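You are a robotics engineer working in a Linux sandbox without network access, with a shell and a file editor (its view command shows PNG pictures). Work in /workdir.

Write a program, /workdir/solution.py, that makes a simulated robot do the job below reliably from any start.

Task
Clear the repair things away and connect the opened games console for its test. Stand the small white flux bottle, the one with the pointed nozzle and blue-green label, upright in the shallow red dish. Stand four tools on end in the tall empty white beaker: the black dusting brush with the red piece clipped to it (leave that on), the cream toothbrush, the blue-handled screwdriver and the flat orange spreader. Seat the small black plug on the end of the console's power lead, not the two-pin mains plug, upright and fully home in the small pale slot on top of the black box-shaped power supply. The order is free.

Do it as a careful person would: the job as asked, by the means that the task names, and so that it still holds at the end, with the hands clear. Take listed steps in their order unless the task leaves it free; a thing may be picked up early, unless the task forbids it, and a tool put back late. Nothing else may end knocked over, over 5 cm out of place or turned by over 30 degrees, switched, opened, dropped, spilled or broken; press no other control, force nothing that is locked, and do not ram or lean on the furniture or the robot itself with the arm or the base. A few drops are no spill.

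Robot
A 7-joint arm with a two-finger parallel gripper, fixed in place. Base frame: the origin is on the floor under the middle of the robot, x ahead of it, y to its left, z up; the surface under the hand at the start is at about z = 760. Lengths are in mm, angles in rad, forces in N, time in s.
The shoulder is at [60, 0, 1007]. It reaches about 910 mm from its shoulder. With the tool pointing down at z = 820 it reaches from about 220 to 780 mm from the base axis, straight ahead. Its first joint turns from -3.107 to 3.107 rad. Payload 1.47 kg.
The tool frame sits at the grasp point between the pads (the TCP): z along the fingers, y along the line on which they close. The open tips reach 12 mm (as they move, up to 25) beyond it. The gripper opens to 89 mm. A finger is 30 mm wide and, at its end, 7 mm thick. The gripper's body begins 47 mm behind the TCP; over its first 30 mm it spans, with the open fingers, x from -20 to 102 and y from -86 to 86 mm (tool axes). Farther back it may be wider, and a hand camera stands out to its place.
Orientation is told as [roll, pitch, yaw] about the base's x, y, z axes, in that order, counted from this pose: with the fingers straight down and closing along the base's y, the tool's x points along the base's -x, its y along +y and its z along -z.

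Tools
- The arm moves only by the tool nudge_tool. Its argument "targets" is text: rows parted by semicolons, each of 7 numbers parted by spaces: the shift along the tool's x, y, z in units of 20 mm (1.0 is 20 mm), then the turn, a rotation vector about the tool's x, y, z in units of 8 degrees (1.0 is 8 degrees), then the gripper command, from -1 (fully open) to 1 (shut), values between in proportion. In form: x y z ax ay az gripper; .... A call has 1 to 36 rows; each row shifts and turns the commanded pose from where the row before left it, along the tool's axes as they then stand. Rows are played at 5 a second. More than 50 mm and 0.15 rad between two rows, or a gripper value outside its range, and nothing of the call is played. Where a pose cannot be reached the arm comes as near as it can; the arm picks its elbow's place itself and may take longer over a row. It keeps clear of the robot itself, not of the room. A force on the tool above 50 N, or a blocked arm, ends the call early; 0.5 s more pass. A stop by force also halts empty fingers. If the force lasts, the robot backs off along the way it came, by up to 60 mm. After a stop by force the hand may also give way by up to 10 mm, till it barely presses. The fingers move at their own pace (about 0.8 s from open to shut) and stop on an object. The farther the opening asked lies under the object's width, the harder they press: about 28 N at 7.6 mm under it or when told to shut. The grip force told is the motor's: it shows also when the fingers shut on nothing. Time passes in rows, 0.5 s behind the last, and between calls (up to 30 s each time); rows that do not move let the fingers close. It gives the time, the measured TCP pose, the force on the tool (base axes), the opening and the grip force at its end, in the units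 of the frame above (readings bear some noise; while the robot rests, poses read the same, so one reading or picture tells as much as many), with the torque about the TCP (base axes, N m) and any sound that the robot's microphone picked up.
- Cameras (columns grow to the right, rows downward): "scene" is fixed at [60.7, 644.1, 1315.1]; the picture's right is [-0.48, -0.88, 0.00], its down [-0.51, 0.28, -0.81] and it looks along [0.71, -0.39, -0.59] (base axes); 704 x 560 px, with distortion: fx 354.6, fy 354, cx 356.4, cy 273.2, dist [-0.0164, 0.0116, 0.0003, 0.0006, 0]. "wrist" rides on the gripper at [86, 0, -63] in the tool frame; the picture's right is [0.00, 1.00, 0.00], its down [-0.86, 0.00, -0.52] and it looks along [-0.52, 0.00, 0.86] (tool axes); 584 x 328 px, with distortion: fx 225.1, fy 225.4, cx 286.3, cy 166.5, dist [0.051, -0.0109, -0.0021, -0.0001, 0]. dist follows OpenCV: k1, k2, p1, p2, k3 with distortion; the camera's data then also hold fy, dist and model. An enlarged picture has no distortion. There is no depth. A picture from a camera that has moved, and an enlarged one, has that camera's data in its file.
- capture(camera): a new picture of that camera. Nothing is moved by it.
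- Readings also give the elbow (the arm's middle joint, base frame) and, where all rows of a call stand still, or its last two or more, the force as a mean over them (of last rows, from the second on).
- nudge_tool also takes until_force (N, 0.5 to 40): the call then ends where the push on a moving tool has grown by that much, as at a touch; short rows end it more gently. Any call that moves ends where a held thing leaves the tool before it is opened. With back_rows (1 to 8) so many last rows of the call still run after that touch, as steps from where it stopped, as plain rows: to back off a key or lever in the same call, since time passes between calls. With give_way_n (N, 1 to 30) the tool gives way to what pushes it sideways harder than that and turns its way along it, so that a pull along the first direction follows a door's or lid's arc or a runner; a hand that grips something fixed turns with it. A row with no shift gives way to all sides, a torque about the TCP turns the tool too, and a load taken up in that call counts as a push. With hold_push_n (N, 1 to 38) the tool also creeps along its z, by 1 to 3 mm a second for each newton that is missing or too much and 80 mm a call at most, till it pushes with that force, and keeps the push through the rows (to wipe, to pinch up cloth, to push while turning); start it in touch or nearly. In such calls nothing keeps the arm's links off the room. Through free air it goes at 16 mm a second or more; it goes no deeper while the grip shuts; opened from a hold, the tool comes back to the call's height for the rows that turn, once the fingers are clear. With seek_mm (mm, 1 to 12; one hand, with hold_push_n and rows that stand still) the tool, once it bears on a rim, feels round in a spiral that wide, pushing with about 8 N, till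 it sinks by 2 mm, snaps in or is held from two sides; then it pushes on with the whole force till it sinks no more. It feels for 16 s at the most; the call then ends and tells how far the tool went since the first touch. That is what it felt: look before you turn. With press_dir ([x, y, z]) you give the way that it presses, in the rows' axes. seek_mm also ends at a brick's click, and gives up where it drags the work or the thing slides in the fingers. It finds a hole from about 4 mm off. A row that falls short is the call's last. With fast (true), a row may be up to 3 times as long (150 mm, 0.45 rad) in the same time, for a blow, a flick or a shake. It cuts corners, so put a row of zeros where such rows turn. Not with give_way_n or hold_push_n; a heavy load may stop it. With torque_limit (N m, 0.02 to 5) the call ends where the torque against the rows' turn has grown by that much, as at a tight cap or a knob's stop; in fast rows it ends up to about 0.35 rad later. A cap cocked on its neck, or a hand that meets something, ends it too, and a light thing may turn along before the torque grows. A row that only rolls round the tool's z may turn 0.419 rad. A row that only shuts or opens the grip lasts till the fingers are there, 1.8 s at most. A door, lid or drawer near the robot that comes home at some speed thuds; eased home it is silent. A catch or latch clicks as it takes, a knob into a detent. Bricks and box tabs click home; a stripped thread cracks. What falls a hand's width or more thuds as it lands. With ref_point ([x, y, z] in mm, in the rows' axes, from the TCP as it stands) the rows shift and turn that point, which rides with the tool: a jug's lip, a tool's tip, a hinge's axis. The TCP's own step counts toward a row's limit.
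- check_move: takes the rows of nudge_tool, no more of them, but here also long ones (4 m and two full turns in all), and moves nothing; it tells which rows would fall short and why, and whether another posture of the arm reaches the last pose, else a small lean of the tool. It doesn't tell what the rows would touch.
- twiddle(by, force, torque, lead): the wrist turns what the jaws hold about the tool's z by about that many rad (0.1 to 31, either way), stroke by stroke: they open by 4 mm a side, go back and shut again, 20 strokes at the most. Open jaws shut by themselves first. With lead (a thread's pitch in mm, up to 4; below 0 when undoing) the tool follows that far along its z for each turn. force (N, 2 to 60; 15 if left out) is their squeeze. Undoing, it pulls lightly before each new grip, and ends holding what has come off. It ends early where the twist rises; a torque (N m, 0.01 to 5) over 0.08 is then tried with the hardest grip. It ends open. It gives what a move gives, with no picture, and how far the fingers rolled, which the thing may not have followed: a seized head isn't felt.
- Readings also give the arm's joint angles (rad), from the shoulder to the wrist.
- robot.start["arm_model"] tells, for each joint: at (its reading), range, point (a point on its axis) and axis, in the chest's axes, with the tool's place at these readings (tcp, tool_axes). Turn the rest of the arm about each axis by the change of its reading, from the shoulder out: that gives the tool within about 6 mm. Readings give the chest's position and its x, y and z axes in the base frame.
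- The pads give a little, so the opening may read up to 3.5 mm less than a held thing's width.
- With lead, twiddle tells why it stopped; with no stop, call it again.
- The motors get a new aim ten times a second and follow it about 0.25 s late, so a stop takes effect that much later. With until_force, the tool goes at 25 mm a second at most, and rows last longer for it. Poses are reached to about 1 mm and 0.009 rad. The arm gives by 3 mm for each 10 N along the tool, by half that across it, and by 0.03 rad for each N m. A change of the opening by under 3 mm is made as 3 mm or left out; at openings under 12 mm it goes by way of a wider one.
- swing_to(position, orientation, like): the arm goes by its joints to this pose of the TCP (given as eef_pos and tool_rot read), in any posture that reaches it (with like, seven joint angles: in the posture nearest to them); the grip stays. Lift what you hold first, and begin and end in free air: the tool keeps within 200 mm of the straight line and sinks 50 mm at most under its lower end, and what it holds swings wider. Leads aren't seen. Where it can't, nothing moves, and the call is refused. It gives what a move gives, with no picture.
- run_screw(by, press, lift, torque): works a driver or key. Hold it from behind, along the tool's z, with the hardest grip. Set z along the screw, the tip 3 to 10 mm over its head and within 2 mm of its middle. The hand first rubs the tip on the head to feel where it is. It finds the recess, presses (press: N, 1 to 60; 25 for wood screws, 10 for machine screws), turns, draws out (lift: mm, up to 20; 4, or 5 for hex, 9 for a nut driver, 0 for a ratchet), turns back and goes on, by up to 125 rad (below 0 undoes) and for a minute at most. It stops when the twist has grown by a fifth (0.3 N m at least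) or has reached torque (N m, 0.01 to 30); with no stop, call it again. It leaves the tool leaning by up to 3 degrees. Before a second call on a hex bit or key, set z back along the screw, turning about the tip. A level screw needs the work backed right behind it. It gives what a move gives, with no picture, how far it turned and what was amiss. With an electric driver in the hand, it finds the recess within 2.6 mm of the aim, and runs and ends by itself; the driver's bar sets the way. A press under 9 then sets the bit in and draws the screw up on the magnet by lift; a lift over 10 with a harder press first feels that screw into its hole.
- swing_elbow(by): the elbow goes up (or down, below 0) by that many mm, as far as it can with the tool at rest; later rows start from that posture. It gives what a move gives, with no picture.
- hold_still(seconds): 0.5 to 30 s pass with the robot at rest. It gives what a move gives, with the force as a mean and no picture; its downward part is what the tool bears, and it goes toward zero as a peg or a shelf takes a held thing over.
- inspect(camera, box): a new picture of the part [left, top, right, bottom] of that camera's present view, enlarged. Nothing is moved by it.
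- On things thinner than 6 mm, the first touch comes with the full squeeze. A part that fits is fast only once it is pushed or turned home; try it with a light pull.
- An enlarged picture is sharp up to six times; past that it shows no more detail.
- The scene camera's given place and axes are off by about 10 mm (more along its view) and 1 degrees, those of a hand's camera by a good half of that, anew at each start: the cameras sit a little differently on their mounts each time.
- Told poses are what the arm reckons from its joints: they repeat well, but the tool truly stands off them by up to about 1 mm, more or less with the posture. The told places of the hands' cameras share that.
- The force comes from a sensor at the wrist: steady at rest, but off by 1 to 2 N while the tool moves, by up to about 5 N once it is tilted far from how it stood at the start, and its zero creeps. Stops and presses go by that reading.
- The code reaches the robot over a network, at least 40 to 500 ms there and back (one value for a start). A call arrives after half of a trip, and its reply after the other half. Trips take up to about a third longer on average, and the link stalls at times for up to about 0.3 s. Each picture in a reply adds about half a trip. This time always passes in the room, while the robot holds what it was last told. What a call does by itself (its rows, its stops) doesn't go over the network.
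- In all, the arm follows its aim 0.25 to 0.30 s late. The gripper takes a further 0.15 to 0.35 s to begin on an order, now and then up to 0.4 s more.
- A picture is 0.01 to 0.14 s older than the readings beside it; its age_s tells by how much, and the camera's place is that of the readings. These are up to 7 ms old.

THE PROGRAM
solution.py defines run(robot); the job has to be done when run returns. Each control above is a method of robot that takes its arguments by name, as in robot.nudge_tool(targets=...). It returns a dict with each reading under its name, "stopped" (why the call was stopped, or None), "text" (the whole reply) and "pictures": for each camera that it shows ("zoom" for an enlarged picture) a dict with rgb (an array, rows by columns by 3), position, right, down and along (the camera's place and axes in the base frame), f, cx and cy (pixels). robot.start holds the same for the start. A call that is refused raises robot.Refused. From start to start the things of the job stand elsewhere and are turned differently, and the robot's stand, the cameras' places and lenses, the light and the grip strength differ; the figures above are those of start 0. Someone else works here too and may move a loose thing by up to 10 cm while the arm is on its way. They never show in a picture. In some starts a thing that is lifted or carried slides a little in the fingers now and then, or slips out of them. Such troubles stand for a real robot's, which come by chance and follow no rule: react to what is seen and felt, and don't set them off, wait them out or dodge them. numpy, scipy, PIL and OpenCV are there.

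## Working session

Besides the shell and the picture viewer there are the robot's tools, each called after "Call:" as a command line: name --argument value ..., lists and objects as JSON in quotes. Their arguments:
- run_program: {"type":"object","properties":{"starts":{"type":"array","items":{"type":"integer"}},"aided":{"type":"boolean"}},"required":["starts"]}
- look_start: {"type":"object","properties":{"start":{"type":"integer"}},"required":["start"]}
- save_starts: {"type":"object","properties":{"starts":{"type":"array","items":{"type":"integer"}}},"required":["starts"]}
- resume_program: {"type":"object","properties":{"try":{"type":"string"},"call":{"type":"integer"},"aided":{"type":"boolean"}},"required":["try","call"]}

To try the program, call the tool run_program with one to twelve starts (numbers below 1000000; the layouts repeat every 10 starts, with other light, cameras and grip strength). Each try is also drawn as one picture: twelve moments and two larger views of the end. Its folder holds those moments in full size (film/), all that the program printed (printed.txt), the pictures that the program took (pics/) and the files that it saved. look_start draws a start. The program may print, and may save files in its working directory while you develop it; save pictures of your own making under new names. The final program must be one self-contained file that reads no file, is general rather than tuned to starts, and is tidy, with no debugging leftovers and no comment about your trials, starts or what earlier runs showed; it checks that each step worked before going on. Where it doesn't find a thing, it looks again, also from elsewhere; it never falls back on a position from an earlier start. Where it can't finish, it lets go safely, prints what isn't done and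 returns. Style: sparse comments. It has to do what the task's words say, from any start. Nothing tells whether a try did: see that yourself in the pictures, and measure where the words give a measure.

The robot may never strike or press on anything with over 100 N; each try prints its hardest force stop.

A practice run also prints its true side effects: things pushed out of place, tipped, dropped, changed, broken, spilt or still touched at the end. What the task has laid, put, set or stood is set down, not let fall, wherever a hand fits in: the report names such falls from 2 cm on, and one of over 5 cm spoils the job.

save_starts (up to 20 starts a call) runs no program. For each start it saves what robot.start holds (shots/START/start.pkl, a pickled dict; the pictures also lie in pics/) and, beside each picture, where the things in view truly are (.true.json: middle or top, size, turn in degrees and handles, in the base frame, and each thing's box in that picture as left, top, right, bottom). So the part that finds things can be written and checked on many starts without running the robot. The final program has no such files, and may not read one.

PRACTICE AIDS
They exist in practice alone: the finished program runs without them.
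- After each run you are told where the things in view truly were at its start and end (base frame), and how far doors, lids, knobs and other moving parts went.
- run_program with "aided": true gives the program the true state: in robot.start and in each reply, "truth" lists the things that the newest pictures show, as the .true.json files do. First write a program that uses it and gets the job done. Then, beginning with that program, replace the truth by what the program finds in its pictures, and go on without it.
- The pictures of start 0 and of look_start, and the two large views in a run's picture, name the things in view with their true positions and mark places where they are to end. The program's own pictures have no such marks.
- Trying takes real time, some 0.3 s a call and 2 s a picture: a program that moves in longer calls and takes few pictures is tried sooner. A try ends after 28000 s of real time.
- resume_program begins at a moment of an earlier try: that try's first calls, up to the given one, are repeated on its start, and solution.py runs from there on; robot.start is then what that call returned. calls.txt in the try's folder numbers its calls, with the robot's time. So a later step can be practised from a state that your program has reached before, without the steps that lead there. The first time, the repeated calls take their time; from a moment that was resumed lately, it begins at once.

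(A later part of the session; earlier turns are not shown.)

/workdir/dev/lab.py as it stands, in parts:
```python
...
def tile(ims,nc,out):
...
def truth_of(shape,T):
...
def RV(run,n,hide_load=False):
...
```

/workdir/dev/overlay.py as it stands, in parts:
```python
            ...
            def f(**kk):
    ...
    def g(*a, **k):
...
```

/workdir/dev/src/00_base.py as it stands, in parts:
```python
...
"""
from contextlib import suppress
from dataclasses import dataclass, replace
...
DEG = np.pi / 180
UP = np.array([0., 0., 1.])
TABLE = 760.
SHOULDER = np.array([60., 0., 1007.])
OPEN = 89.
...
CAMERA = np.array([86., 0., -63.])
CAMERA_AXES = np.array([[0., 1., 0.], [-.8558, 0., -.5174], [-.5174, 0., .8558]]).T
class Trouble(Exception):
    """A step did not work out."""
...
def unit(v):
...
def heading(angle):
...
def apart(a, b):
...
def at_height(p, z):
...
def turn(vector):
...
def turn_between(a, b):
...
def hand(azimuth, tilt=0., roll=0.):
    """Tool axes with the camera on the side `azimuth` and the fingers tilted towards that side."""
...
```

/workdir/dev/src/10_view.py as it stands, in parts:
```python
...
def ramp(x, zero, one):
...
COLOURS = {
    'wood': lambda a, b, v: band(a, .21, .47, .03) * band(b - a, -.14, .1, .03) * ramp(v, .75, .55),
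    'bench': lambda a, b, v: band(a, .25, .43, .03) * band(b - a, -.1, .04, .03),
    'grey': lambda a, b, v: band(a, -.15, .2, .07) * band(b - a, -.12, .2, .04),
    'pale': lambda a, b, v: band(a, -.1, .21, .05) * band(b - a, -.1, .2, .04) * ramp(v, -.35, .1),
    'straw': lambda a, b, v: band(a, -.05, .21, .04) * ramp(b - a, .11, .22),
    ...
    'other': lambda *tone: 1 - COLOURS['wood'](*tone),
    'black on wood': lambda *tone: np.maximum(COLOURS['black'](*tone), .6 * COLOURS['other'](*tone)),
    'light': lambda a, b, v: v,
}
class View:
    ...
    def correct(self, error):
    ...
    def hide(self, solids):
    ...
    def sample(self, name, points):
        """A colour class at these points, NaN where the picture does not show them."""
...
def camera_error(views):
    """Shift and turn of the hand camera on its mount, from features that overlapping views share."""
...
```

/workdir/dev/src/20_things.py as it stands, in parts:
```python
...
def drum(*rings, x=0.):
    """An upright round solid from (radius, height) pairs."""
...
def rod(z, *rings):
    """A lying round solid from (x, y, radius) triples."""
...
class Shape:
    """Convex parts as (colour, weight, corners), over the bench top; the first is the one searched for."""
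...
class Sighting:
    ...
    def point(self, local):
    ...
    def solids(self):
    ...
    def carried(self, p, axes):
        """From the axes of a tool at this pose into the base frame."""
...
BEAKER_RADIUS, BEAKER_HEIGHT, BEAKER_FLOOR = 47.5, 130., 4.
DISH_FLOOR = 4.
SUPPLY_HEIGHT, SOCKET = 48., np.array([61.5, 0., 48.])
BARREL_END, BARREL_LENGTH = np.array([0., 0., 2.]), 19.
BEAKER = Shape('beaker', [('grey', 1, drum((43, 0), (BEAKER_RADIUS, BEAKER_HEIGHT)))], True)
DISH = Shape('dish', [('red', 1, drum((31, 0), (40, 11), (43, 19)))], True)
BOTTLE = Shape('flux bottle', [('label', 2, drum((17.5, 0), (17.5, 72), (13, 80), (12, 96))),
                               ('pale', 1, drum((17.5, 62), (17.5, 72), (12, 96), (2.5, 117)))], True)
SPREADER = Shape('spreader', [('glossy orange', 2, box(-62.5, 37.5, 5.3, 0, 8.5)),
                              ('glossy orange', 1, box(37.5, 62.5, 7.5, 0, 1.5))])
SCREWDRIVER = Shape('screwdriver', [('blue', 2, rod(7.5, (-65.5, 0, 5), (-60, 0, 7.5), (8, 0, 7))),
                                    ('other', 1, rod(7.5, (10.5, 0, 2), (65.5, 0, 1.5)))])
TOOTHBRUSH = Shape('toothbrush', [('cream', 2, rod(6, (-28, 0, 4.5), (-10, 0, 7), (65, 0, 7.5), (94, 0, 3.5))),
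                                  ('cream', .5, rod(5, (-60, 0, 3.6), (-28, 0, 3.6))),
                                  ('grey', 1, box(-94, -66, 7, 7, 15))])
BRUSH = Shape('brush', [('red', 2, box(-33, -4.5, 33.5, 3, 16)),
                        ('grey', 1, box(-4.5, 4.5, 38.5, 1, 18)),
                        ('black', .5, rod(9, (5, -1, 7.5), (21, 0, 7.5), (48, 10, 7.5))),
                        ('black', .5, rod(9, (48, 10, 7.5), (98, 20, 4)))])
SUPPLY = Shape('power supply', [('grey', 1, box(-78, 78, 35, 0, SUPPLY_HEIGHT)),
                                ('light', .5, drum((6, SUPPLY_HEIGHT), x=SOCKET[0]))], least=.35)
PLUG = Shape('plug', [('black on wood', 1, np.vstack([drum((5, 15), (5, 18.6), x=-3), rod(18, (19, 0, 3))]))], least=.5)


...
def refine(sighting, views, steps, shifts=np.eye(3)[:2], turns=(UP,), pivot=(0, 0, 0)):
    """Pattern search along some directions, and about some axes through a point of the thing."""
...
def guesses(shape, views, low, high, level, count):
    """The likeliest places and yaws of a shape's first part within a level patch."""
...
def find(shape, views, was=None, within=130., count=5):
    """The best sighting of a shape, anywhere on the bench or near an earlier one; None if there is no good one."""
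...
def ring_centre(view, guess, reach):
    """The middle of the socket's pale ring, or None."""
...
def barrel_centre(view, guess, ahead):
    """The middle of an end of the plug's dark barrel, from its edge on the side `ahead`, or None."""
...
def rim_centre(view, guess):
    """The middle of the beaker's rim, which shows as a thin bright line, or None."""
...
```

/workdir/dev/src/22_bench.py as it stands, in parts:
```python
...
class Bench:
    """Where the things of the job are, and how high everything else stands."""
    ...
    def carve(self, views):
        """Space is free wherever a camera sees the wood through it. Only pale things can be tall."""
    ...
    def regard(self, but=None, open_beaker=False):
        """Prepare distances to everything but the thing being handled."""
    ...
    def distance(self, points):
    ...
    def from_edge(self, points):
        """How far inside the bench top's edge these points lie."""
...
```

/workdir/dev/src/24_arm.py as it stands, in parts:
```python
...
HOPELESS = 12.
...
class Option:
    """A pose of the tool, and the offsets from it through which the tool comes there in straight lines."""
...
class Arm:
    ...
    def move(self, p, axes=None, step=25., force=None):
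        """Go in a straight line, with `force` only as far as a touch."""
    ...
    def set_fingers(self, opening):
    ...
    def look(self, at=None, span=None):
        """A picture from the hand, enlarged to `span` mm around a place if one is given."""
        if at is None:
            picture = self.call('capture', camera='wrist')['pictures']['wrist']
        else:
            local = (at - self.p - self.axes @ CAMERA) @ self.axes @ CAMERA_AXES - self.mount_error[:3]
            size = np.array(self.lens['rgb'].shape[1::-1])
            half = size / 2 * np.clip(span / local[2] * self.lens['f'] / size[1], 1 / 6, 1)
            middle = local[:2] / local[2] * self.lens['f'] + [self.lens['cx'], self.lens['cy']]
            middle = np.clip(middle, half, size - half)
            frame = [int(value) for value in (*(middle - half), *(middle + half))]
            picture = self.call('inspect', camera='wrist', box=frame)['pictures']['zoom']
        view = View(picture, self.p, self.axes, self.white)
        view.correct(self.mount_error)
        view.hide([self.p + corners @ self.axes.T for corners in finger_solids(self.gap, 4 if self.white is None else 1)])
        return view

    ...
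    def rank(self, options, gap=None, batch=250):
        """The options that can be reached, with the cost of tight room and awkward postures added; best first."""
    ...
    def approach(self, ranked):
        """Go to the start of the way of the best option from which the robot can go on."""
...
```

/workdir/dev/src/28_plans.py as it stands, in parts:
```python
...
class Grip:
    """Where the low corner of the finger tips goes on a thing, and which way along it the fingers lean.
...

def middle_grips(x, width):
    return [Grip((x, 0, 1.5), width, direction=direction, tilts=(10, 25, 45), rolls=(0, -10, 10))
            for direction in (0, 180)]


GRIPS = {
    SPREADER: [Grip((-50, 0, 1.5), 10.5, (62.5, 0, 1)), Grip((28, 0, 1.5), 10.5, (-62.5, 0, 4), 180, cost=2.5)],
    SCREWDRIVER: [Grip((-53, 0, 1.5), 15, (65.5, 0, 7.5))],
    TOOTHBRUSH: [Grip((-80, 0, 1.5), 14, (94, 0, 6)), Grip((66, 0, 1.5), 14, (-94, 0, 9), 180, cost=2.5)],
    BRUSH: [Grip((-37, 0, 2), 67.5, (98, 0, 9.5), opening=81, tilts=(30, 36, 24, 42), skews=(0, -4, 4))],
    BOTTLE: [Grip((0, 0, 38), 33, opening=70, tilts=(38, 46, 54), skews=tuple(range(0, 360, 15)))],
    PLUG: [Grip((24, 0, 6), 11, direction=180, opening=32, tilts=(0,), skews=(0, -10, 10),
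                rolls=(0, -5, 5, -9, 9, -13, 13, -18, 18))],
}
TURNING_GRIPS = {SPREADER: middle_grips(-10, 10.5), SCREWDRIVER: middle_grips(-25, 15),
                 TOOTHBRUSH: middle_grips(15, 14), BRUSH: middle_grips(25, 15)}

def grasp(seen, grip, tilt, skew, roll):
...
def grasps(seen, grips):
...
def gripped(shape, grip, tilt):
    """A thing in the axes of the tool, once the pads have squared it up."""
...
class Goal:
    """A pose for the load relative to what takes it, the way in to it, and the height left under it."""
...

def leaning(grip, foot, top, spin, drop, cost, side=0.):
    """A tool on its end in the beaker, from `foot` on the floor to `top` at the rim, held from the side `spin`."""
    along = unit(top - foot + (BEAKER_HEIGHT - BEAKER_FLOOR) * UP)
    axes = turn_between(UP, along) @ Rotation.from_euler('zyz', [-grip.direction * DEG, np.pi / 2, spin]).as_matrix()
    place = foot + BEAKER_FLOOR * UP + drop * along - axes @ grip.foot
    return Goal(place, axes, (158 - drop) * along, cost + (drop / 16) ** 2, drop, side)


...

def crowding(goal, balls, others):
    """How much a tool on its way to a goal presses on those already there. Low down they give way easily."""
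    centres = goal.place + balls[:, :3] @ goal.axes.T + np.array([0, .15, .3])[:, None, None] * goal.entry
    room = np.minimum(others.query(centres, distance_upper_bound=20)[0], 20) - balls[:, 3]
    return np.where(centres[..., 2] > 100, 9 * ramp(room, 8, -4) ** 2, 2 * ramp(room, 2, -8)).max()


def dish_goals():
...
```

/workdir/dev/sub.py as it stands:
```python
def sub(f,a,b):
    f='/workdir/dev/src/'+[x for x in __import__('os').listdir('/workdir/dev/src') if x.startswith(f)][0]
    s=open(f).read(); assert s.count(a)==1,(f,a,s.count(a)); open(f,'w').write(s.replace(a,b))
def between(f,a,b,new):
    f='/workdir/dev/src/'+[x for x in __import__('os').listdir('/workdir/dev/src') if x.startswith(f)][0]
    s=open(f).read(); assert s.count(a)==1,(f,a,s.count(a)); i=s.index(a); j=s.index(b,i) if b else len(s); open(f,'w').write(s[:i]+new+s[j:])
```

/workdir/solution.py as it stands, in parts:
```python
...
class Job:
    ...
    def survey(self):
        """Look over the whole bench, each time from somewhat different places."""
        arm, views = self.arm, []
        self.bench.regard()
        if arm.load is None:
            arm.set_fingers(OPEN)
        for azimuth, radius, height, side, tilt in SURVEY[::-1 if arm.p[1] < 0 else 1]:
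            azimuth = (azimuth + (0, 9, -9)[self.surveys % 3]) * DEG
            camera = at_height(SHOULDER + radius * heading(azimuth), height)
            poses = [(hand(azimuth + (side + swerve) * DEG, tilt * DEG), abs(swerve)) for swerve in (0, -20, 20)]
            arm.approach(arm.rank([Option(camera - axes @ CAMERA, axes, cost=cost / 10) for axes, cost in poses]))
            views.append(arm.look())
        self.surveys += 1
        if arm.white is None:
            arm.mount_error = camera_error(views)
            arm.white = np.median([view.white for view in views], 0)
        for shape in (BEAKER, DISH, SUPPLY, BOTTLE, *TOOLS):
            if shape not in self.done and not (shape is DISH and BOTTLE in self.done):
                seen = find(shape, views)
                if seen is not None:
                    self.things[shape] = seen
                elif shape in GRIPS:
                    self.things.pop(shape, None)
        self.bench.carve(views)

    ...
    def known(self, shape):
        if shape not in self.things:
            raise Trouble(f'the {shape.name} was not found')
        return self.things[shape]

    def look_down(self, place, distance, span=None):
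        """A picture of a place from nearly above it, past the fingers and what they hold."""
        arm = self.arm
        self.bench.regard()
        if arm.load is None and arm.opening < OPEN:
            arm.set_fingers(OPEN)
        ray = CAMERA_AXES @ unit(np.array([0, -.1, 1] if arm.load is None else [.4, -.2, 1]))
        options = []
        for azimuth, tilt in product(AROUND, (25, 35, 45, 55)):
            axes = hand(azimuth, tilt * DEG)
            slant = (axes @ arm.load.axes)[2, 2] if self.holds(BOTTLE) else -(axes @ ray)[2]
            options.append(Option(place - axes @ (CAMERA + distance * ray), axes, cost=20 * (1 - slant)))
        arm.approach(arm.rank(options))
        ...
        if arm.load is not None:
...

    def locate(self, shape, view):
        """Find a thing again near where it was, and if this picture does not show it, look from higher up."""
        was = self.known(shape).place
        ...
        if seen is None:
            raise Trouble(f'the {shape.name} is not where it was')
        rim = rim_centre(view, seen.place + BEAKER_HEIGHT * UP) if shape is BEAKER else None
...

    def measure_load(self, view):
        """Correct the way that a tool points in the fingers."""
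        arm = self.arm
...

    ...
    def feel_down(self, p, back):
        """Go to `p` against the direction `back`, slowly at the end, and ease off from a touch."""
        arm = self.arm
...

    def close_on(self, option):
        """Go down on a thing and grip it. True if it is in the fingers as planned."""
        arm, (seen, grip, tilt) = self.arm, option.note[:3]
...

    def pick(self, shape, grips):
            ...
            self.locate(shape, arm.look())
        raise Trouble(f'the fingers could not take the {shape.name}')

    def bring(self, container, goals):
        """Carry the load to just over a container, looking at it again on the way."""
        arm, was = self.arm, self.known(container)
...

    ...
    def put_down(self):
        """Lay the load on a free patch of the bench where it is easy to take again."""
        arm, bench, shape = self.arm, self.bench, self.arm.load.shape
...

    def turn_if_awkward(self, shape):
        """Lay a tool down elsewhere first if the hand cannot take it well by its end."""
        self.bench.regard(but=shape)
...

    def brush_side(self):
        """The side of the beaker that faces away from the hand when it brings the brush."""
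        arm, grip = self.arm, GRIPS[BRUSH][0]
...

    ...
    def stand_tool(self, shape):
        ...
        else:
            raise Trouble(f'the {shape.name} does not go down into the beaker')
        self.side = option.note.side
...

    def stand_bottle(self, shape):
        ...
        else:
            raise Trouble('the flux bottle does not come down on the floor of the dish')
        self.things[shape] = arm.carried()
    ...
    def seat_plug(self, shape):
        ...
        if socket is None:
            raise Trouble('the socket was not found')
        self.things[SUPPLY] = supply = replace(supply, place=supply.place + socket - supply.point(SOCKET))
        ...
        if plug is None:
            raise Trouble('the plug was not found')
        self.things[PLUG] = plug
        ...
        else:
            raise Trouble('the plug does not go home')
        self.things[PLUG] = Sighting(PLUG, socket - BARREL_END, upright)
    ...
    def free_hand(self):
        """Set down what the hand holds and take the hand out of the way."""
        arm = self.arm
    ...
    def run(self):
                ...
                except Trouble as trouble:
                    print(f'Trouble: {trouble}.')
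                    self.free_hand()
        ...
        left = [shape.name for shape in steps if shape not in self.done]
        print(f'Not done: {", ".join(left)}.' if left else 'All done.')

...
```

```bash
cd /workdir && cp -r dev/src dev/src_018b && python3 - <<'EOF'
exec(open('dev/sub.py').read())
sub('10',"""    'black on wood': lambda *tone: np.maximum(COLOURS['black'](*tone), .6 * COLOURS['other'](*tone)),
""","""    'dark': lambda a, b, v: (np.maximum(COLOURS['black'](a, b, v), .6 * COLOURS['other'](a, b, v))
                             * (.3 + .7 * ramp(v, 0, -.75))),
""")
sub('20',"""PLUG = Shape('plug', [('black on wood', 1, np.vstack([drum((5, 15), (5, 18.6), x=-3), rod(18, (19, 0, 3))]))], least=.5)
""","""PLUG = Shape('plug', [('dark', 1, np.vstack([drum((5, 15), (5, 18.6), x=-3), rod(18, (19, 0, 3))]))], least=.42)

ON_ITS_SIDE = Sighting(BOTTLE, np.array([48, 0, 17.5]), turn([0, -np.pi / 2, 0]))
FALLEN_BOTTLE = Shape('flux bottle', [(colour, weight, ON_ITS_SIDE.point(corners))
                                      for colour, weight, corners in BOTTLE.parts])
""")
sub('28',"""def middle_grips(x, width):
    return [Grip((x, 0, 1.5), width, direction=direction, tilts=(10, 25, 45), rolls=(0, -10, 10))
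            for direction in (0, 180)]
""","""def middle_grips(width, *places):
    return [Grip((x, 0, 1.5), width, direction=direction, tilts=(10, 25, 0, 35, 45), cost=abs(x - places[0]) / 40)
            for x in places for direction in (0, 180)]
""")
sub('28',"""TURNING_GRIPS = {SPREADER: middle_grips(-10, 10.5), SCREWDRIVER: middle_grips(-25, 15),
                 TOOTHBRUSH: middle_grips(15, 14), BRUSH: middle_grips(25, 15)}""",
"""TURNING_GRIPS = {SPREADER: middle_grips(10.5, -10, -35, 15), SCREWDRIVER: middle_grips(15, -25, -45, -8),
                 TOOTHBRUSH: middle_grips(14, 15, 45), BRUSH: middle_grips(15, 25)}""")
sub('28',"""    PLUG: [Grip""","""    FALLEN_BOTTLE: [Grip((-14, 0, 3), 33, opening=70, tilts=(55, 62, 48, 40), skews=(0, -8, 8, -16, 16))],
    PLUG: [Grip""")
between('28','def leaning(','def crowding','''def leaning(grip, foot, top, spin, drop, cost, side, straight_down=False):
    """A tool on its end in the beaker, from `foot` on the floor to `top` at the rim, held from the side `spin`."""
    along = unit(top - foot + (BEAKER_HEIGHT - BEAKER_FLOOR) * UP)
    axes = turn_between(UP, along) @ Rotation.from_euler('zyz', [-grip.direction * DEG, np.pi / 2, spin]).as_matrix()
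    place = foot + BEAKER_FLOOR * UP + drop * along - axes @ grip.foot
    return Goal(place, axes, (158 - drop) * (UP if straight_down else along), cost + (drop / 16) ** 2, drop, side)


AROUND = np.arange(0, 360, 15) * DEG


def beaker_goals(shape, grip, side):
    """The short tools lean to one side, the brush takes the middle and the toothbrush what is left.

    A tool that sags in the fingers points away from the hand, so it gets room on that side.
    """
    goals = []
    if shape is BRUSH:
        for spin, lean, across, shift, drop in product(AROUND, (10, 2, 18), (0, 9), (6, 1, -4), (15, 19, 25)):
            cost = abs(lean - 10) / 20 + abs(shift - 6) / 7 + across / 15
            foot, top = turn(UP * spin) @ [shift + lean, across, 0], shift * heading(spin)
            goals.append(leaning(grip, foot, top, spin, drop, cost, spin + np.pi, straight_down=True))
    elif shape is TOOTHBRUSH:
        for way, spin, (foot, top) in product(AROUND, AROUND[::2], ((16, 28), (24, 30), (8, 20))):
            cost = abs(top - foot - 12) / 20 + 2 * ramp(apart(top * heading(way), 22 * heading(spin)), 28, 46)
            goals.append(leaning(grip, foot * heading(way), top * heading(way), spin, 0, cost, side))
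    else:
        for way, half, swerve, (foot, top), drop in product(AROUND, (-.6, .6), (0, -.4, .4, -.8, .8),
                                                            ((14, 26), (4, 21)), (0, 7, 15)):
            cost = 3 * np.sin(way - side) ** 2 + .5 * np.sin((way - side) / 2) ** 2 + abs(swerve) + (14 - foot) / 12
            out = heading(way + half)
            goals.append(leaning(grip, foot * out, top * out, way + half + np.pi + swerve, drop, cost, way))
    return goals


''')
EOF
cat > dev/src/30_job.py <<'EOF'


# ---------------------------------------------------------------- the job

# Azimuth, radius and height of the camera, the side it looks from and the tilt of the hand.
SURVEY = ((70, 430, 1130, 30, 20), (58, 700, 1120, -20, 38), (35, 400, 1170, -70, 31), (25, 690, 1160, 40, 31),
          (0, 680, 1150, -45, 25), (-5, 380, 1170, 70, 31), (-35, 520, 1150, 0, 10))
TOOLS = {SPREADER: 'orange', SCREWDRIVER: 'blue', BRUSH: 'red', TOOTHBRUSH: 'cream'}
ORDER = (SPREADER, SCREWDRIVER, BRUSH, PLUG, BOTTLE, TOOTHBRUSH)


def differ(a, b, distance, angle):
    return np.linalg.norm(a.p - b.p) > distance or Rotation.from_matrix(a.axes.T @ b.axes).magnitude() > angle


def avoiding(options, failed):
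    return [replace(option, cost=option.cost + sum(not differ(option, other, 10, .18) for other in failed))
            for option in options]


class Job:
    def __init__(self, robot):
        self.bench = Bench()
        self.things = self.bench.things
        self.arm = Arm(robot, self.bench)
        self.done = set()
        self.surveys = 0
        self.side = None
        self.crowd = np.zeros((0, 3))

    # looking

    def survey(self):
        """Look over the whole bench, each time from somewhat different places."""
        arm, views = self.arm, []
        self.bench.regard()
        if arm.load is None:
            arm.set_fingers(OPEN)
        for azimuth, radius, height, side, tilt in SURVEY[::-1 if arm.p[1] < 0 else 1]:
            azimuth = (azimuth + (0, 9, -9)[self.surveys % 3]) * DEG
            camera = at_height(SHOULDER + radius * heading(azimuth), height)
            poses = [(hand(azimuth + (side + swerve) * DEG, tilt * DEG), abs(swerve)) for swerve in (0, -20, 20)]
            with suppress(Trouble):
                arm.approach(arm.rank([Option(camera - axes @ CAMERA, axes, cost=cost / 10) for axes, cost in poses]))
                views.append(arm.look())
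        self.surveys += 1
        if len(views) < 4:
            raise Trouble('the hand could not look over the bench')
        if arm.white is None:
            arm.mount_error = camera_error(views)
            arm.white = np.median([view.white for view in views], 0)
        for shape in (BEAKER, DISH, SUPPLY, BOTTLE, FALLEN_BOTTLE, *TOOLS):
            if shape not in self.done:
                seen = None if shape is FALLEN_BOTTLE and BOTTLE in self.things else find(shape, views)
                if seen is not None:
                    self.things[shape] = seen
                elif shape in GRIPS:
                    self.things.pop(shape, None)
        self.bench.carve(views)

    def holds(self, shape):
        return self.arm.load is not None and self.arm.load.shape is shape

    def known(self, shape):
        if shape not in self.things:
            raise Trouble(f'the {shape.name} was not found')
        return self.things[shape]

    def look_down(self, place, distance, span=None):
        """A picture of a place from nearly above it, past the fingers and what they hold."""
        arm = self.arm
        self.bench.regard()
        if arm.load is None and arm.opening < OPEN:
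            arm.set_fingers(OPEN)
        ray = CAMERA_AXES @ unit(np.array([0, -.1, 1] if arm.load is None else [.4, -.2, 1]))
        options = []
        for azimuth, tilt in product(AROUND, (25, 35, 45, 55)):
            axes = hand(azimuth, tilt * DEG)
            slant = (axes @ arm.load.axes)[2, 2] if self.holds(BOTTLE) else -(axes @ ray)[2]
            options.append(Option(place - axes @ (CAMERA + distance * ray), axes, cost=-20 * slant))
        least = min(option.cost for option in options)
        arm.approach(arm.rank([replace(option, cost=option.cost - least) for option in options]))
        view = arm.look(place, span) if span else arm.look()
        if arm.load is not None:
            self.measure_load(view)
            view.hide(arm.carried().solids())
        return view

    def locate(self, shape, view):
        """Find a thing again near where it was, and if this picture does not show it, look from higher up."""
        was = self.known(shape)
        seen = find(shape, [view], was, 50 if shape is PLUG else 130)
        if seen is None and shape is not PLUG:
            view = self.look_down(was.place, 400)
            seen = find(shape, [view], was, 170)
        if seen is None:
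            raise Trouble(f'the {shape.name} is not where it was')
        rim = rim_centre(view, seen.place + BEAKER_HEIGHT * UP) if shape is BEAKER else None
        self.things[shape] = seen if rim is None else replace(seen, place=at_height(rim, TABLE))
        return self.things[shape]

    def locate_socket_and_plug(self):
        """The lead holds the plug towards the console, either on top of the supply or on the bench beside it."""
        supply = self.known(SUPPLY)
        view = self.look_down(supply.point(SOCKET), 260, 230)
        socket = ring_centre(view, supply.point(SOCKET), 9)
        if socket is None:
            raise Trouble('the socket was not found')
        self.things[SUPPLY] = supply = replace(supply, place=supply.place + socket - supply.point(SOCKET))
        view.hide([corners for shape, seen in self.things.items() if shape in TOOLS for corners in seen.solids()])
        upright = turn(UP * (supply.yaw + np.pi / 2))
        for middle, within in ((supply.point(SOCKET - [10, 0, 0]), 42), (at_height(socket, TABLE), 150)):
            plug = find(PLUG, [view], Sighting(PLUG, middle, upright), within)
            if plug is not None and plug.axes[:, 0] @ upright[:, 0] > .4:
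                self.things[PLUG] = plug
                return socket, upright
        raise Trouble('the plug was not found')

    def measure_load(self, view):
        """Correct the way that a tool points in the fingers."""
        arm = self.arm
        told = arm.carried()
        if told.shape in TOOLS:
            seen = refine(told, [view], (3, 1.5, .7), told.axes.T[1:2], told.axes.T[2:], arm.grip.point)
            if seen.score > .3:
                arm.load = seen.held(arm.p, arm.axes)

    def check_beaker(self):
        """The tools that stand in the beaker. Also notes where they take up room."""
        for _ in range(2):
            was = self.known(BEAKER).place
            view = self.look_down(was + BEAKER_HEIGHT * UP, 240)
            if apart(self.locate(BEAKER, view).place, was) < 20:
                break
        grid = np.mgrid[-48:49:3, -48:49:3, 48:136:6].reshape(3, -1).T.astype(float)
        radius = np.hypot(grid[:, 0], grid[:, 1])
        shown = {shape: (view.sample(colour, self.things[BEAKER].place + grid) > .5) & (radius < BEAKER_RADIUS)
                 for shape, colour in TOOLS.items()}
        inside = {shape for shape, cells in shown.items()
                  if cells[grid[:, 2] > 125].mean() > (.04 if shape is BRUSH else .003)}
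        self.crowd = grid[(shown[SPREADER] | shown[SCREWDRIVER]) & (grid[:, 2] < 66 + 1.6 * radius)]
        self.bench.contents = grid[shown[BRUSH] & (grid[:, 2] > 100) & (BRUSH in inside)]
        self.bench.beaker_top = BEAKER_HEIGHT + (65 if TOOTHBRUSH in inside else 8)
        return inside

    def check_dish(self):
        middle = self.known(DISH).place + DISH_FLOOR * UP
        seen = refine(Sighting(BOTTLE, middle, np.eye(3)), [self.look_down(middle, 330)], (3, 1.5, .8))
        return {BOTTLE} if seen.score > BOTTLE.least and apart(seen.place, middle) < 15 else set()

    def check_socket(self):
        supply = self.known(SUPPLY)
        socket = supply.point(SOCKET)
        view = self.look_down(socket, 200, 80)
        top = barrel_centre(view, socket + BARREL_LENGTH * UP, -supply.axes[:, 1])
        return {PLUG} if ring_centre(view, socket, 6) is None and top is not None and apart(top, socket) < 6 else set()

    def review(self, shapes):
        """Look which of these things are where the job wants them."""
        self.done -= shapes
        for group, check in (({PLUG}, self.check_socket), ({BOTTLE}, self.check_dish), ({*TOOLS}, self.check_beaker)):
            if group & shapes:
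                with self.caution():
                    self.done |= check() & shapes

    # handling

    def feel_down(self, p, back, slow=14.):
        """Go to `p` against the direction `back`, slowly at the end, and ease off from a touch."""
        arm = self.arm
        touched = (arm.p - p) @ back > slow + 2 and arm.move(p + slow * back, step=5, force=3.5)['stopped']
        touched = touched or arm.move(p, step=2, force=2.5)['stopped']
        if touched:
            arm.move(arm.p + 1.5 * back)
        return bool(touched)

    def close_on(self, option):
        """Go down on a thing and grip it. True if it is in the fingers as planned."""
        arm, (seen, grip, tilt) = self.arm, option.note[:3]
        arm.move(option.p + option.way[0] * .55, option.axes)
        self.feel_down(option.p, unit(option.way[0]))
        if np.linalg.norm(arm.p - option.p) > 5:
            return False
        short = (option.p - arm.p) @ arm.axes * [1, 0, 1]
        arm.set_fingers(0)
        if abs(arm.gap - grip.width) > 6:
            return False
        load = gripped(seen.shape, grip, tilt)
        load = replace(load, place=load.place + short)
        if seen.shape in TOOLS:
            view = arm.look()
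            squared = load.carried(arm.p, arm.axes)
            held = max((refine(start, [view], (3, 1.5, .7), squared.axes.T[1:2], pivot=grip.point)
                        for start in (squared, seen)), key=lambda sighting: sighting.score)
            rival = find(seen.shape, [view], held)
            if rival is not None and rival.score > held.score + .05 and apart(rival.place, held.place) > 12:
                return False
            if grip.foot is not None and held.score < .3:
                return False
            load = held.held(arm.p, arm.axes)
        arm.load, arm.grip = load, grip
        return True

    def pick(self, shape, grips):
        """Take a thing up. Gives the pose in which the fingers closed on it."""
        arm, missed = self.arm, []
        for _ in range(6):
            self.bench.regard(but=shape)
            ranked = arm.rank(avoiding(grasps(self.known(shape), grips), missed), grips[0].opening)
            arm.set_fingers(grips[0].opening)
            planned = arm.approach(ranked)
            hover, span = arm.p, 110 if shape is PLUG else None
            seen = self.locate(shape, arm.look(self.things[shape].place, span))
            option = grasp(seen, *planned.note[1:])
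            if differ(option, planned, 14, 10 * DEG) or np.linalg.norm(arm.p - hover) > 5:
                continue
            if self.close_on(option):
                del self.things[shape]
                arm.move(arm.p + (TABLE + 62 - seen.place[2]) * UP if shape is PLUG else arm.p + option.way[0])
                return option
            missed.append(option)
            arm.set_fingers(grips[0].opening)
            arm.move(option.p + option.way[0])
            self.locate(shape, arm.look(seen.place, span))
        raise Trouble(f'the fingers could not take the {shape.name}')

    def bring(self, container, goals, failed=()):
        """Carry the load to just over a container, looking at it again on the way."""
        arm, was = self.arm, self.known(container)
        view = self.look_down(at_height(was.place, was.solids()[0][:, 2].max()), 270)
        origin = self.locate(container, view).place
        self.bench.regard(but=container, open_beaker=container is BEAKER)
        options = avoiding([goal.option(arm.load, origin) for goal in goals], failed)
        return arm.approach(arm.rank(options, arm.grip.width + 10))

    def let_go(self, clearance=14.):
        arm = self.arm
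        arm.load = None
        arm.set_fingers(min(arm.gap + clearance, OPEN))
        arm.move(arm.p - 45 * arm.axes[:, 2] + 10 * UP, step=10)
        arm.move(arm.p + 40 * UP)

    def put_down(self):
        """Lay the load on a free patch of the bench where it is easy to take again."""
        arm, bench, shape = self.arm, self.bench, self.arm.load.shape
        bench.regard()
        grip, spots = GRIPS[shape][0], []
        for radius, azimuth, swerve in product(range(300, 661, 45), np.arange(-60, 85, 6) * DEG, (0, -.6, .6)):
            place = at_height(SHOULDER + radius * heading(azimuth), TABLE)
            seen = Sighting(shape, place, turn(UP * (azimuth + swerve)))
            balls = seen.balls()
            room = np.minimum(bench.distance(balls[:, :3]), bench.from_edge(balls[:, :3]) - 40) - balls[:, 3]
            if room.min() > 15:
                cost = apart(place, arm.p) / 250 + 2 * ramp(room.min(), 60, 15) + abs(swerve)
                spots.append(replace(grasp(seen, grip, grip.tilts[0], 0, 0), cost=cost))
        goals = [Goal(spot.note[0].place, spot.note[0].axes, 60 * UP, spot.cost)
                 for spot in arm.rank(spots, grip.opening, batch=len(spots))]
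        option = arm.approach(arm.rank([goal.option(arm.load, 0) for goal in goals], arm.grip.opening))
        self.feel_down(option.p - 6 * UP, UP, 24)
        self.things[shape] = Sighting(shape, option.note.place, option.note.axes)
        self.let_go(22)

    def turn_if_awkward(self, shape):
        """Lay a tool down elsewhere first if the hand cannot take it well by its end."""
        self.bench.regard(but=shape)
        ranked = (self.arm.rank(grasps(self.known(shape), grips), grips[0].opening)
                  for grips in (GRIPS[shape], TURNING_GRIPS[shape]))
        direct, turning = (options[0].cost if options else HOPELESS for options in ranked)
        if direct > max(3.5, turning + 1.5):
            self.pick(shape, TURNING_GRIPS[shape])
            self.put_down()

    def brush_side(self):
        """The side of the beaker that faces away from the hand when it brings the brush."""
        arm, grip = self.arm, GRIPS[BRUSH][0]
        self.bench.regard(open_beaker=True)
        load, origin = gripped(BRUSH, grip, grip.tilts[0]), self.known(BEAKER).place
        ranked = arm.rank([goal.option(load, origin) for goal in beaker_goals(BRUSH, grip, 0)], grip.width + 10)
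        return ranked[0].note.side if ranked else 0.

    def rim_in_place(self):
        view = self.arm.look()
        view.hide(self.arm.carried().solids())
        expected = self.things[BEAKER].place + BEAKER_HEIGHT * UP
        rim = rim_centre(view, expected)
        return rim is not None and apart(rim, expected) < 10

    def insert(self, option):
        """Lower a tool into the beaker, a little to one side if it meets something. True once it is down."""
        arm, along, drop = self.arm, unit(option.way[0]), option.note.drop
        back, across = unit(at_height(-option.axes[:, 2], 0)), option.axes[:, 1]
        for shift in (0 * back, 6 * back, 4 * (back + across), 4 * (back - across)):
            end = option.p + shift
            height = (arm.p - end) @ along
            if shift.any():
                arm.move(end + (height + 4) * along, step=2, force=3.5)
            if height > 65:
                if self.feel_down(end + 60 * along, along, 70):
                    continue
                if not self.rim_in_place():
                    return False
            self.feel_down(end - (drop == 0) * 3 * along, along, 40)
            if (arm.p - end) @ along + drop < 30:
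                return True
        return False

    def push_plug(self, seat, axes):
        """Push the plug down at this pose of the tool. True if it snaps in, or stands a light pull."""
        arm = self.arm
        arm.move(seat + 8 * UP, axes, 5)
        hanging = arm.force[2]
        touch = arm.move(seat - 8 * UP, axes, 1.5, 3)
        push = arm.move(arm.p - 22 * UP, step=2, force=20)
        if any('snap' in str(reply.get('heard')) for reply in (touch, push)):
            return True
        arm.move(arm.p + 3 * UP, step=.8)
        return arm.force[2] < hanging - 2

    # steps

    def stand_tool(self, shape):
        arm, failed = self.arm, []
        if self.side is None:
            self.side = self.brush_side()
        self.turn_if_awkward(shape)
        self.pick(shape, GRIPS[shape])
        goals = beaker_goals(shape, arm.grip, self.side)
        if len(self.crowd):
            balls, others = shape.balls(), cKDTree(self.crowd)
            goals = [replace(goal, cost=goal.cost + crowding(goal, balls, others)) for goal in goals]
        for _ in range(2):
            option = self.bring(BEAKER, goals, failed)
            if self.insert(option):
                self.side = option.note.side
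                return self.let_go()
            failed.append(option)
            arm.move(option.p + option.way[0], step=8)
        raise Trouble(f'the {shape.name} does not go down into the beaker')

    def stand_bottle(self):
        arm = self.arm
        if FALLEN_BOTTLE in self.things:
            self.pick(FALLEN_BOTTLE, GRIPS[FALLEN_BOTTLE])
            arm.load = ON_ITS_SIDE.carried(arm.load.place, arm.load.axes)
        else:
            self.pick(BOTTLE, GRIPS[BOTTLE])
        # An early touch may be the dish's rim, so it only counts after a second look at the dish.
        for early in (10, 28, 28):
            option = self.bring(DISH, dish_goals())
            if self.feel_down(option.p - 10 * UP, UP, 36) and arm.p[2] - option.p[2] < early:
                self.things[BOTTLE] = Sighting(BOTTLE, self.things[DISH].place + DISH_FLOOR * UP, np.eye(3))
                return self.let_go(22)
            arm.move(option.p + option.way[0])
        raise Trouble('the flux bottle does not come down on the floor of the dish')

    def seat_plug(self):
        arm = self.arm
        socket, upright = self.locate_socket_and_plug()
        taken = self.pick(PLUG, GRIPS[PLUG])
        axes = upright @ arm.load.axes.T
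        barrel = arm.load.point(BARREL_END)
        for offset in ((0, 0), (0, 0), (2, 0), (-2, 0), (0, 2), (0, -2), (3.5, 0), (-3.5, 0)):
            arm.move(socket + upright @ [9, 0, 12] - axes @ barrel, axes, 10)
            view = arm.look(socket, 60)
            ring = ring_centre(view, socket, 7)
            end = barrel_centre(view, arm.p + arm.axes @ barrel, -upright[:, 0])
            if ring is None:
                break
            if end is not None:
                barrel = (end - arm.p) @ arm.axes
            if self.push_plug(ring + upright @ [*offset, 0] - axes @ barrel, axes):
                self.things[PLUG] = Sighting(PLUG, socket - BARREL_END, upright)
                return self.let_go(20)
            arm.move(arm.p + 6 * UP, step=3, force=8)
        arm.move(at_height(taken.p, arm.p[2] + 5), taken.axes, 10, 12)
        raise Trouble('the plug does not go home')

    def free_hand(self):
        """Set down what the hand holds and take the hand out of the way."""
        arm = self.arm
        if arm.load is not None and not self.holds(PLUG):
            with suppress(Trouble):
                self.put_down()
        with suppress(Trouble):
            if arm.load is not None:
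                arm.move(at_height(arm.p, TABLE + 20), step=8, force=6 if self.holds(PLUG) else 3)
                self.let_go()
        with suppress(Trouble):
            if arm.p[2] < TABLE + 220:
                arm.move(arm.p - 30 * arm.axes[:, 2] + 70 * UP, step=10, force=8)

    @contextmanager
    def caution(self):
        try:
            yield
        except Trouble as trouble:
            print(f'Trouble: {trouble}.')
            self.free_hand()

    def work_on(self, shape, survey_first):
        for attempt in range(3):
            with self.caution():
                if survey_first or attempt:
                    self.survey()
                if shape in TOOLS:
                    self.stand_tool(shape)
                elif shape is BOTTLE:
                    self.stand_bottle()
                else:
                    self.seat_plug()
            self.review({shape})
            if shape in self.done:
                return

    def run(self):
        for _ in range(2):
            fresh = False
            for shape in ORDER:
                if shape not in self.done:
                    self.work_on(shape, not fresh)
                    fresh = shape in self.done
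            self.review(set(self.done))
        left = [shape.name for shape in ORDER if shape not in self.done]
        print(f'Not done: {", ".join(left)}.' if left else 'All done.')


def run(robot):
    Job(robot).run()
EOF
sed -i 's/^from contextlib import suppress/from contextlib import contextmanager, suppress/' dev/src/00_base.py; cat dev/p4.py
```

```text
exec(open('/workdir/dev/p3.py').read().split("if __name__")[0])
def job14(d):
    J=Job(FakeRobot('017_start38')); V=survey(d)
    for sh in (BEAKER,DISH,SUPPLY,BOTTLE,*TOOLS): J.things[sh]=find(sh,V)
    J.bench.carve(V); return J
for d in DIRS+['017_start32','017_start38']:
    J=job14(d) if '014' in d else job_from(d); out=[]
    for sh in TOOLS:
        J.bench.regard(but=sh)
        out.append('%s %4.1f %4.1f'%(sh.name[:5],*[min([12]+[o.cost for o in J.arm.rank(grasps(J.things[sh],g),g[0].opening)]) for g in (GRIPS[sh],TURNING_GRIPS[sh])]))
    print(d[-8:],' | '.join(out))
v=RV('017_start38',19); s=truth_of(BRUSH,v.T); print(refine(s,[v],(3,1.5,.7)).score)
```

```bash
cd /workdir && python3 - <<'EOF'
exec(open('dev/sub.py').read())
sub('24',"        if at is None:\n            picture","        if span is None:\n            picture")
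sub('24',"enlarged to `span` mm around a place if one is given","enlarged to `span` mm around a place if a span is given")
sub('30',"view = arm.look(place, span) if span else arm.look()","view = arm.look(place, span)")
sub('30',"""            if shape not in self.done:
                seen = None if shape is FALLEN_BOTTLE and BOTTLE in self.things else find(shape, views)
                if seen is not None:
                    self.things[shape] = seen
                elif shape in GRIPS:
                    self.things.pop(shape, None)
""","""            if shape not in self.done and not (shape in (DISH, FALLEN_BOTTLE) and BOTTLE in self.done):
                seen = find(shape, views)
                if seen is not None:
                    self.things[shape] = seen
                elif shape in GRIPS:
                    self.things.pop(shape, None)
        if BOTTLE in self.things and FALLEN_BOTTLE in self.things:
            del self.things[min(BOTTLE, FALLEN_BOTTLE, key=lambda shape: self.things[shape].score)]
""")
sub('30',"        return inside\n","        return inside - set(self.things)\n")
sub('30',"""            self.review(set(self.done))
        left""","""            self.review(set(self.done))
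            if len(self.done) == len(ORDER):
                break
        left""")
EOF
python3 dev/p4.py 2>&1 | head -14
cat > dev/t19.py <<'EOF'
exec(open('/workdir/dev/lab.py').read())
import re
def surveys(pat):
    for d in sorted(glob.glob('/workdir/runs/'+pat)):
        L=open(d+'/log.txt').read().split('\nSURVEY'); 
        for part in L:
            ns=[int(x) for x in re.findall(r'look v(\d+)',re.split(r'\n[A-Z]',part)[0])][:7]
            if len(ns)==7: yield os.path.basename(d),ns
def views(run,ns):
    V=[RV(run,n) for n in ns]
    if ns[0]==1:
        e=RV(run,8).d['err']
        for v in V: v.correct(e)
    return V
if __name__=='__main__':
  for run,ns in surveys('018_*'):
    V=views(run,ns); T=V[-1].T; o=[]
    for sh in (BOTTLE,FALLEN_BOTTLE,SPREADER):
        sh.least=.1; s=find(sh,V); t=truth_of(BOTTLE if sh is FALLEN_BOTTLE else sh,T); o.append('none' if s is None else '%.2f@%.0f'%(s.score,apart(s.place,t.place)))
    print(run[-2:],ns[0],*o,end=' | ')
EOF
python3 dev/t19.py
```

```text
4_start1 sprea  0.4  0.1 | screw  2.1  3.9 | brush  0.2  1.2 | tooth  1.4  0.6
_start20 sprea  0.4  0.1 | screw  1.0  0.1 | brush  0.2  2.1 | tooth  2.6  0.4
_start22 sprea  1.2  0.1 | screw 12.0  0.9 | brush  0.2  2.0 | tooth  0.4  0.1
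_start23 sprea  1.5  0.4 | screw  0.4  0.1 | brush  0.2  1.2 | tooth  0.2  0.2
_start24 sprea  1.2  1.3 | screw  1.7  0.1 | brush  0.3  1.2 | tooth  1.1  0.1
_start25 sprea  2.8  0.2 | screw  4.2  5.9 | brush  0.3  1.2 | tooth  1.3  0.1
_start26 sprea  0.8  0.1 | screw  1.4  1.9 | brush  0.2  1.2 | tooth  0.8  0.1
_start27 sprea  2.6  0.4 | screw 12.0  0.2 | brush  0.2  1.2 | tooth  0.1  0.3
_start28 sprea  2.8  0.2 | screw  0.5  1.2 | brush  0.2  1.2 | tooth  0.1  0.1
_start29 sprea  0.5  0.2 | screw 12.0  1.4 | brush  0.2  1.2 | tooth  2.1  1.0
_start32 sprea  0.6  0.1 | screw  8.3  0.1 | brush  0.2  1.9 | tooth  0.4  0.1
_start38 sprea  2.8  0.2 | screw  0.3  1.2 | brush  2.5  1.2 | tooth  0.1  0.1
0.1075589161585359
40 1 0.84@1 0.52@873 0.66@2 | 40 14 0.24@436 0.31@795 0.71@1 | 40 27 0.86@2 0.52@29 0.70@2 | 40 40 0.82@1 0.49@874 0.71@2 | 41 1 0.85@1 0.45@383 0.72@2 | 41 13 0.78@2 0.40@381 0.75@2 | 41 28 0.91@2 0.41@380 0.71@2 | 41 35 0.85@2 0.40@387 0.72@1 | 41 59 0.79@2 0.45@890 0.74@2 | 41 67 0.91@2 0.40@382 0.72@2 | 41 75 0.85@2 0.39@391 0.72@1 | 41 86 0.77@1 0.41@298 0.74@2 | 42 1 0.83@2 0.45@518 0.74@1 | 42 15 0.82@1 0.43@517 0.41@968 | 43 1 0.86@1 0.53@28 0.76@2 | 43 30 0.80@1 0.43@465 0.44@316 | 43 40 0.86@1 0.69@31 0.42@888 | 43 48 0.86@1 0.45@971 0.49@999 | 44 1 0.61@2 0.47@339 0.76@4 | 45 1 0.70@1 0.36@655 0.74@2 | 45 23 0.76@2 0.48@433 0.44@393 | 46 1 0.84@1 0.47@460 0.72@2 | 47 1 0.84@0 0.57@694 0.78@2 | 47 15 0.83@1 0.47@430 0.28@222 | 48 1 0.70@2 0.49@442 0.59@3 | 48 38 0.62@2 0.46@399 0.46@468 | 48 45 0.62@1 0.36@257 0.35@819 | 48 52 0.62@1 0.46@398 0.45@873 | 49 1 0.90@1 0.52@971 0.73@0 | 49 10 0.83@1 0.45@516 0.73@1 | 49 34 0.24@791 0.39@518 0.55@937 | 49 59 0.91@1 0.52@970 0.46@343 | 
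```

```bash
cd /workdir && cat > dev/t20.py <<'EOF'
exec(open('/workdir/dev/t19.py').read().rsplit("if __name",1)[0])
for run,n0 in (('018_start40',14),('018_start49',34),('018_start44',1),('018_start48',38)):
    V=views(run,list(range(n0,n0+7))); t=truth_of(BOTTLE,V[-1].T)
    G=guesses(BOTTLE,V,(150,-500),(1020,950),TABLE,25)
    print(run,t.place,'rank',[(i,round(apart(g.place,t.place))) for i,g in enumerate(G) if apart(g.place,t.place)<40],'score at truth',refine(t,V,(3,1.5,.8)).score, [round(refine(t,[v],(.8,)).score,2) for v in V])
for run,n0 in (('018_start49',34),('018_start43',48),('018_start48',38),('018_start43',30),('018_start45',23)):
    V=views(run,list(range(n0,n0+7))); SPREADER.least=.1; FALLEN_BOTTLE.least=.1; s=find(SPREADER,V); b=Bench(); b.carve(V); f=find(FALLEN_BOTTLE,V); print(run,s.place,s.score,b.from_edge(s.place[None]),f.place,f.score,b.from_edge(f.place[None]))
EOF
python3 dev/t20.py
```

```text
018_start40 [560. 663. 760.] rank [(8, 6)] score at truth 0.7129655796130789 [np.float64(0.0), np.float64(0.66), np.float64(0.43), np.float64(0.46), np.float64(0.0), np.float64(0.0), np.float64(0.0)]
018_start49 [357. 640. 760.] rank [] score at truth 0.0 [np.float64(0.0), np.float64(0.0), np.float64(0.0), np.float64(0.0), np.float64(0.0), np.float64(0.0), np.float64(0.0)]
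018_start44 [505. 557. 760.] rank [(0, 1)] score at truth 0.6084356880811148 [np.float64(0.62), np.float64(0.77), np.float64(0.5), np.float64(0.56), np.float64(0.0), np.float64(0.0), np.float64(0.0)]
018_start48 [690. 111. 760.] rank [(0, 1)] score at truth 0.6182998054915093 [np.float64(0.14), np.float64(0.63), np.float64(0.88), np.float64(0.16), np.float64(0.0), np.float64(0.0), np.float64(0.0)]
018_start49 [211.56 775.85 760.  ] 0.5516775916604435 [-12.44] [835.  440.8 760. ] 0.3932745815102571 [108.38]
018_start43 [210.96 887.25 760.  ] 0.4882538565061505 [-13.04] [ 876.  -127.5  760. ] 0.44728459640225365 [73.75]
018_start48 [ 600.78 -328.35  760.  ] 0.4600839160187076 [-12.35] [831.3 484.6 760. ] 0.4553887428019457 [166.4]
018_start43 [ 595.38 -328.95  760.  ] 0.43583248501162797 [-12.95] [831.3 486.2 760. ] 0.432326271958882 [165.11]
018_start45 [ 646.3  -275.45  760.  ] 0.4390483671745646 [-15.45] [838.2 531.8 760. ] 0.4786064598995185 [120.32]
```

```bash
cd /workdir && cat > dev/t21.py <<'EOF'
exec(open('/workdir/dev/t19.py').read().rsplit("if __name",1)[0])
ims=[]
for run,n0 in (('018_start49',1),('018_start49',10),('018_start49',34)):
    V=views(run,list(range(n0,n0+7)))
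    x,y=np.meshgrid(np.arange(1050,100,-3.),np.arange(1000,-550,-3.),indexing='ij'); g=np.stack([x,y,x*0+770],-1)
    seen=np.array([np.isfinite(v.sample('wood',g))&((g-v.place)@v.axes[:,2]>0) for v in V]); cnt=seen.sum(0)
    im=cv2.applyColorMap((np.minimum(cnt,4)*60).astype(np.uint8),cv2.COLORMAP_VIRIDIS)
    for d in sorted(glob.glob('/workdir/runs/018_*')):
        T=RV(os.path.basename(d),8).T
        for k,c in (('flux bottle',(0,0,255)),('paste spreader',(0,140,255)),('torx screwdriver',(255,0,0)),('toothbrush',(255,255,255)),('dusting brush',(0,0,0)),('water beaker',(255,0,255))):
            p=T[k]['centre']; cv2.circle(im,(int((1000-p[1])/3),int((1050-p[0])/3)),3,c,-1)
    ims.append(im)
tile(ims,2,'/workdir/v/m.png')
EOF
python3 dev/t21.py && echo ok
```

```text
ok
```

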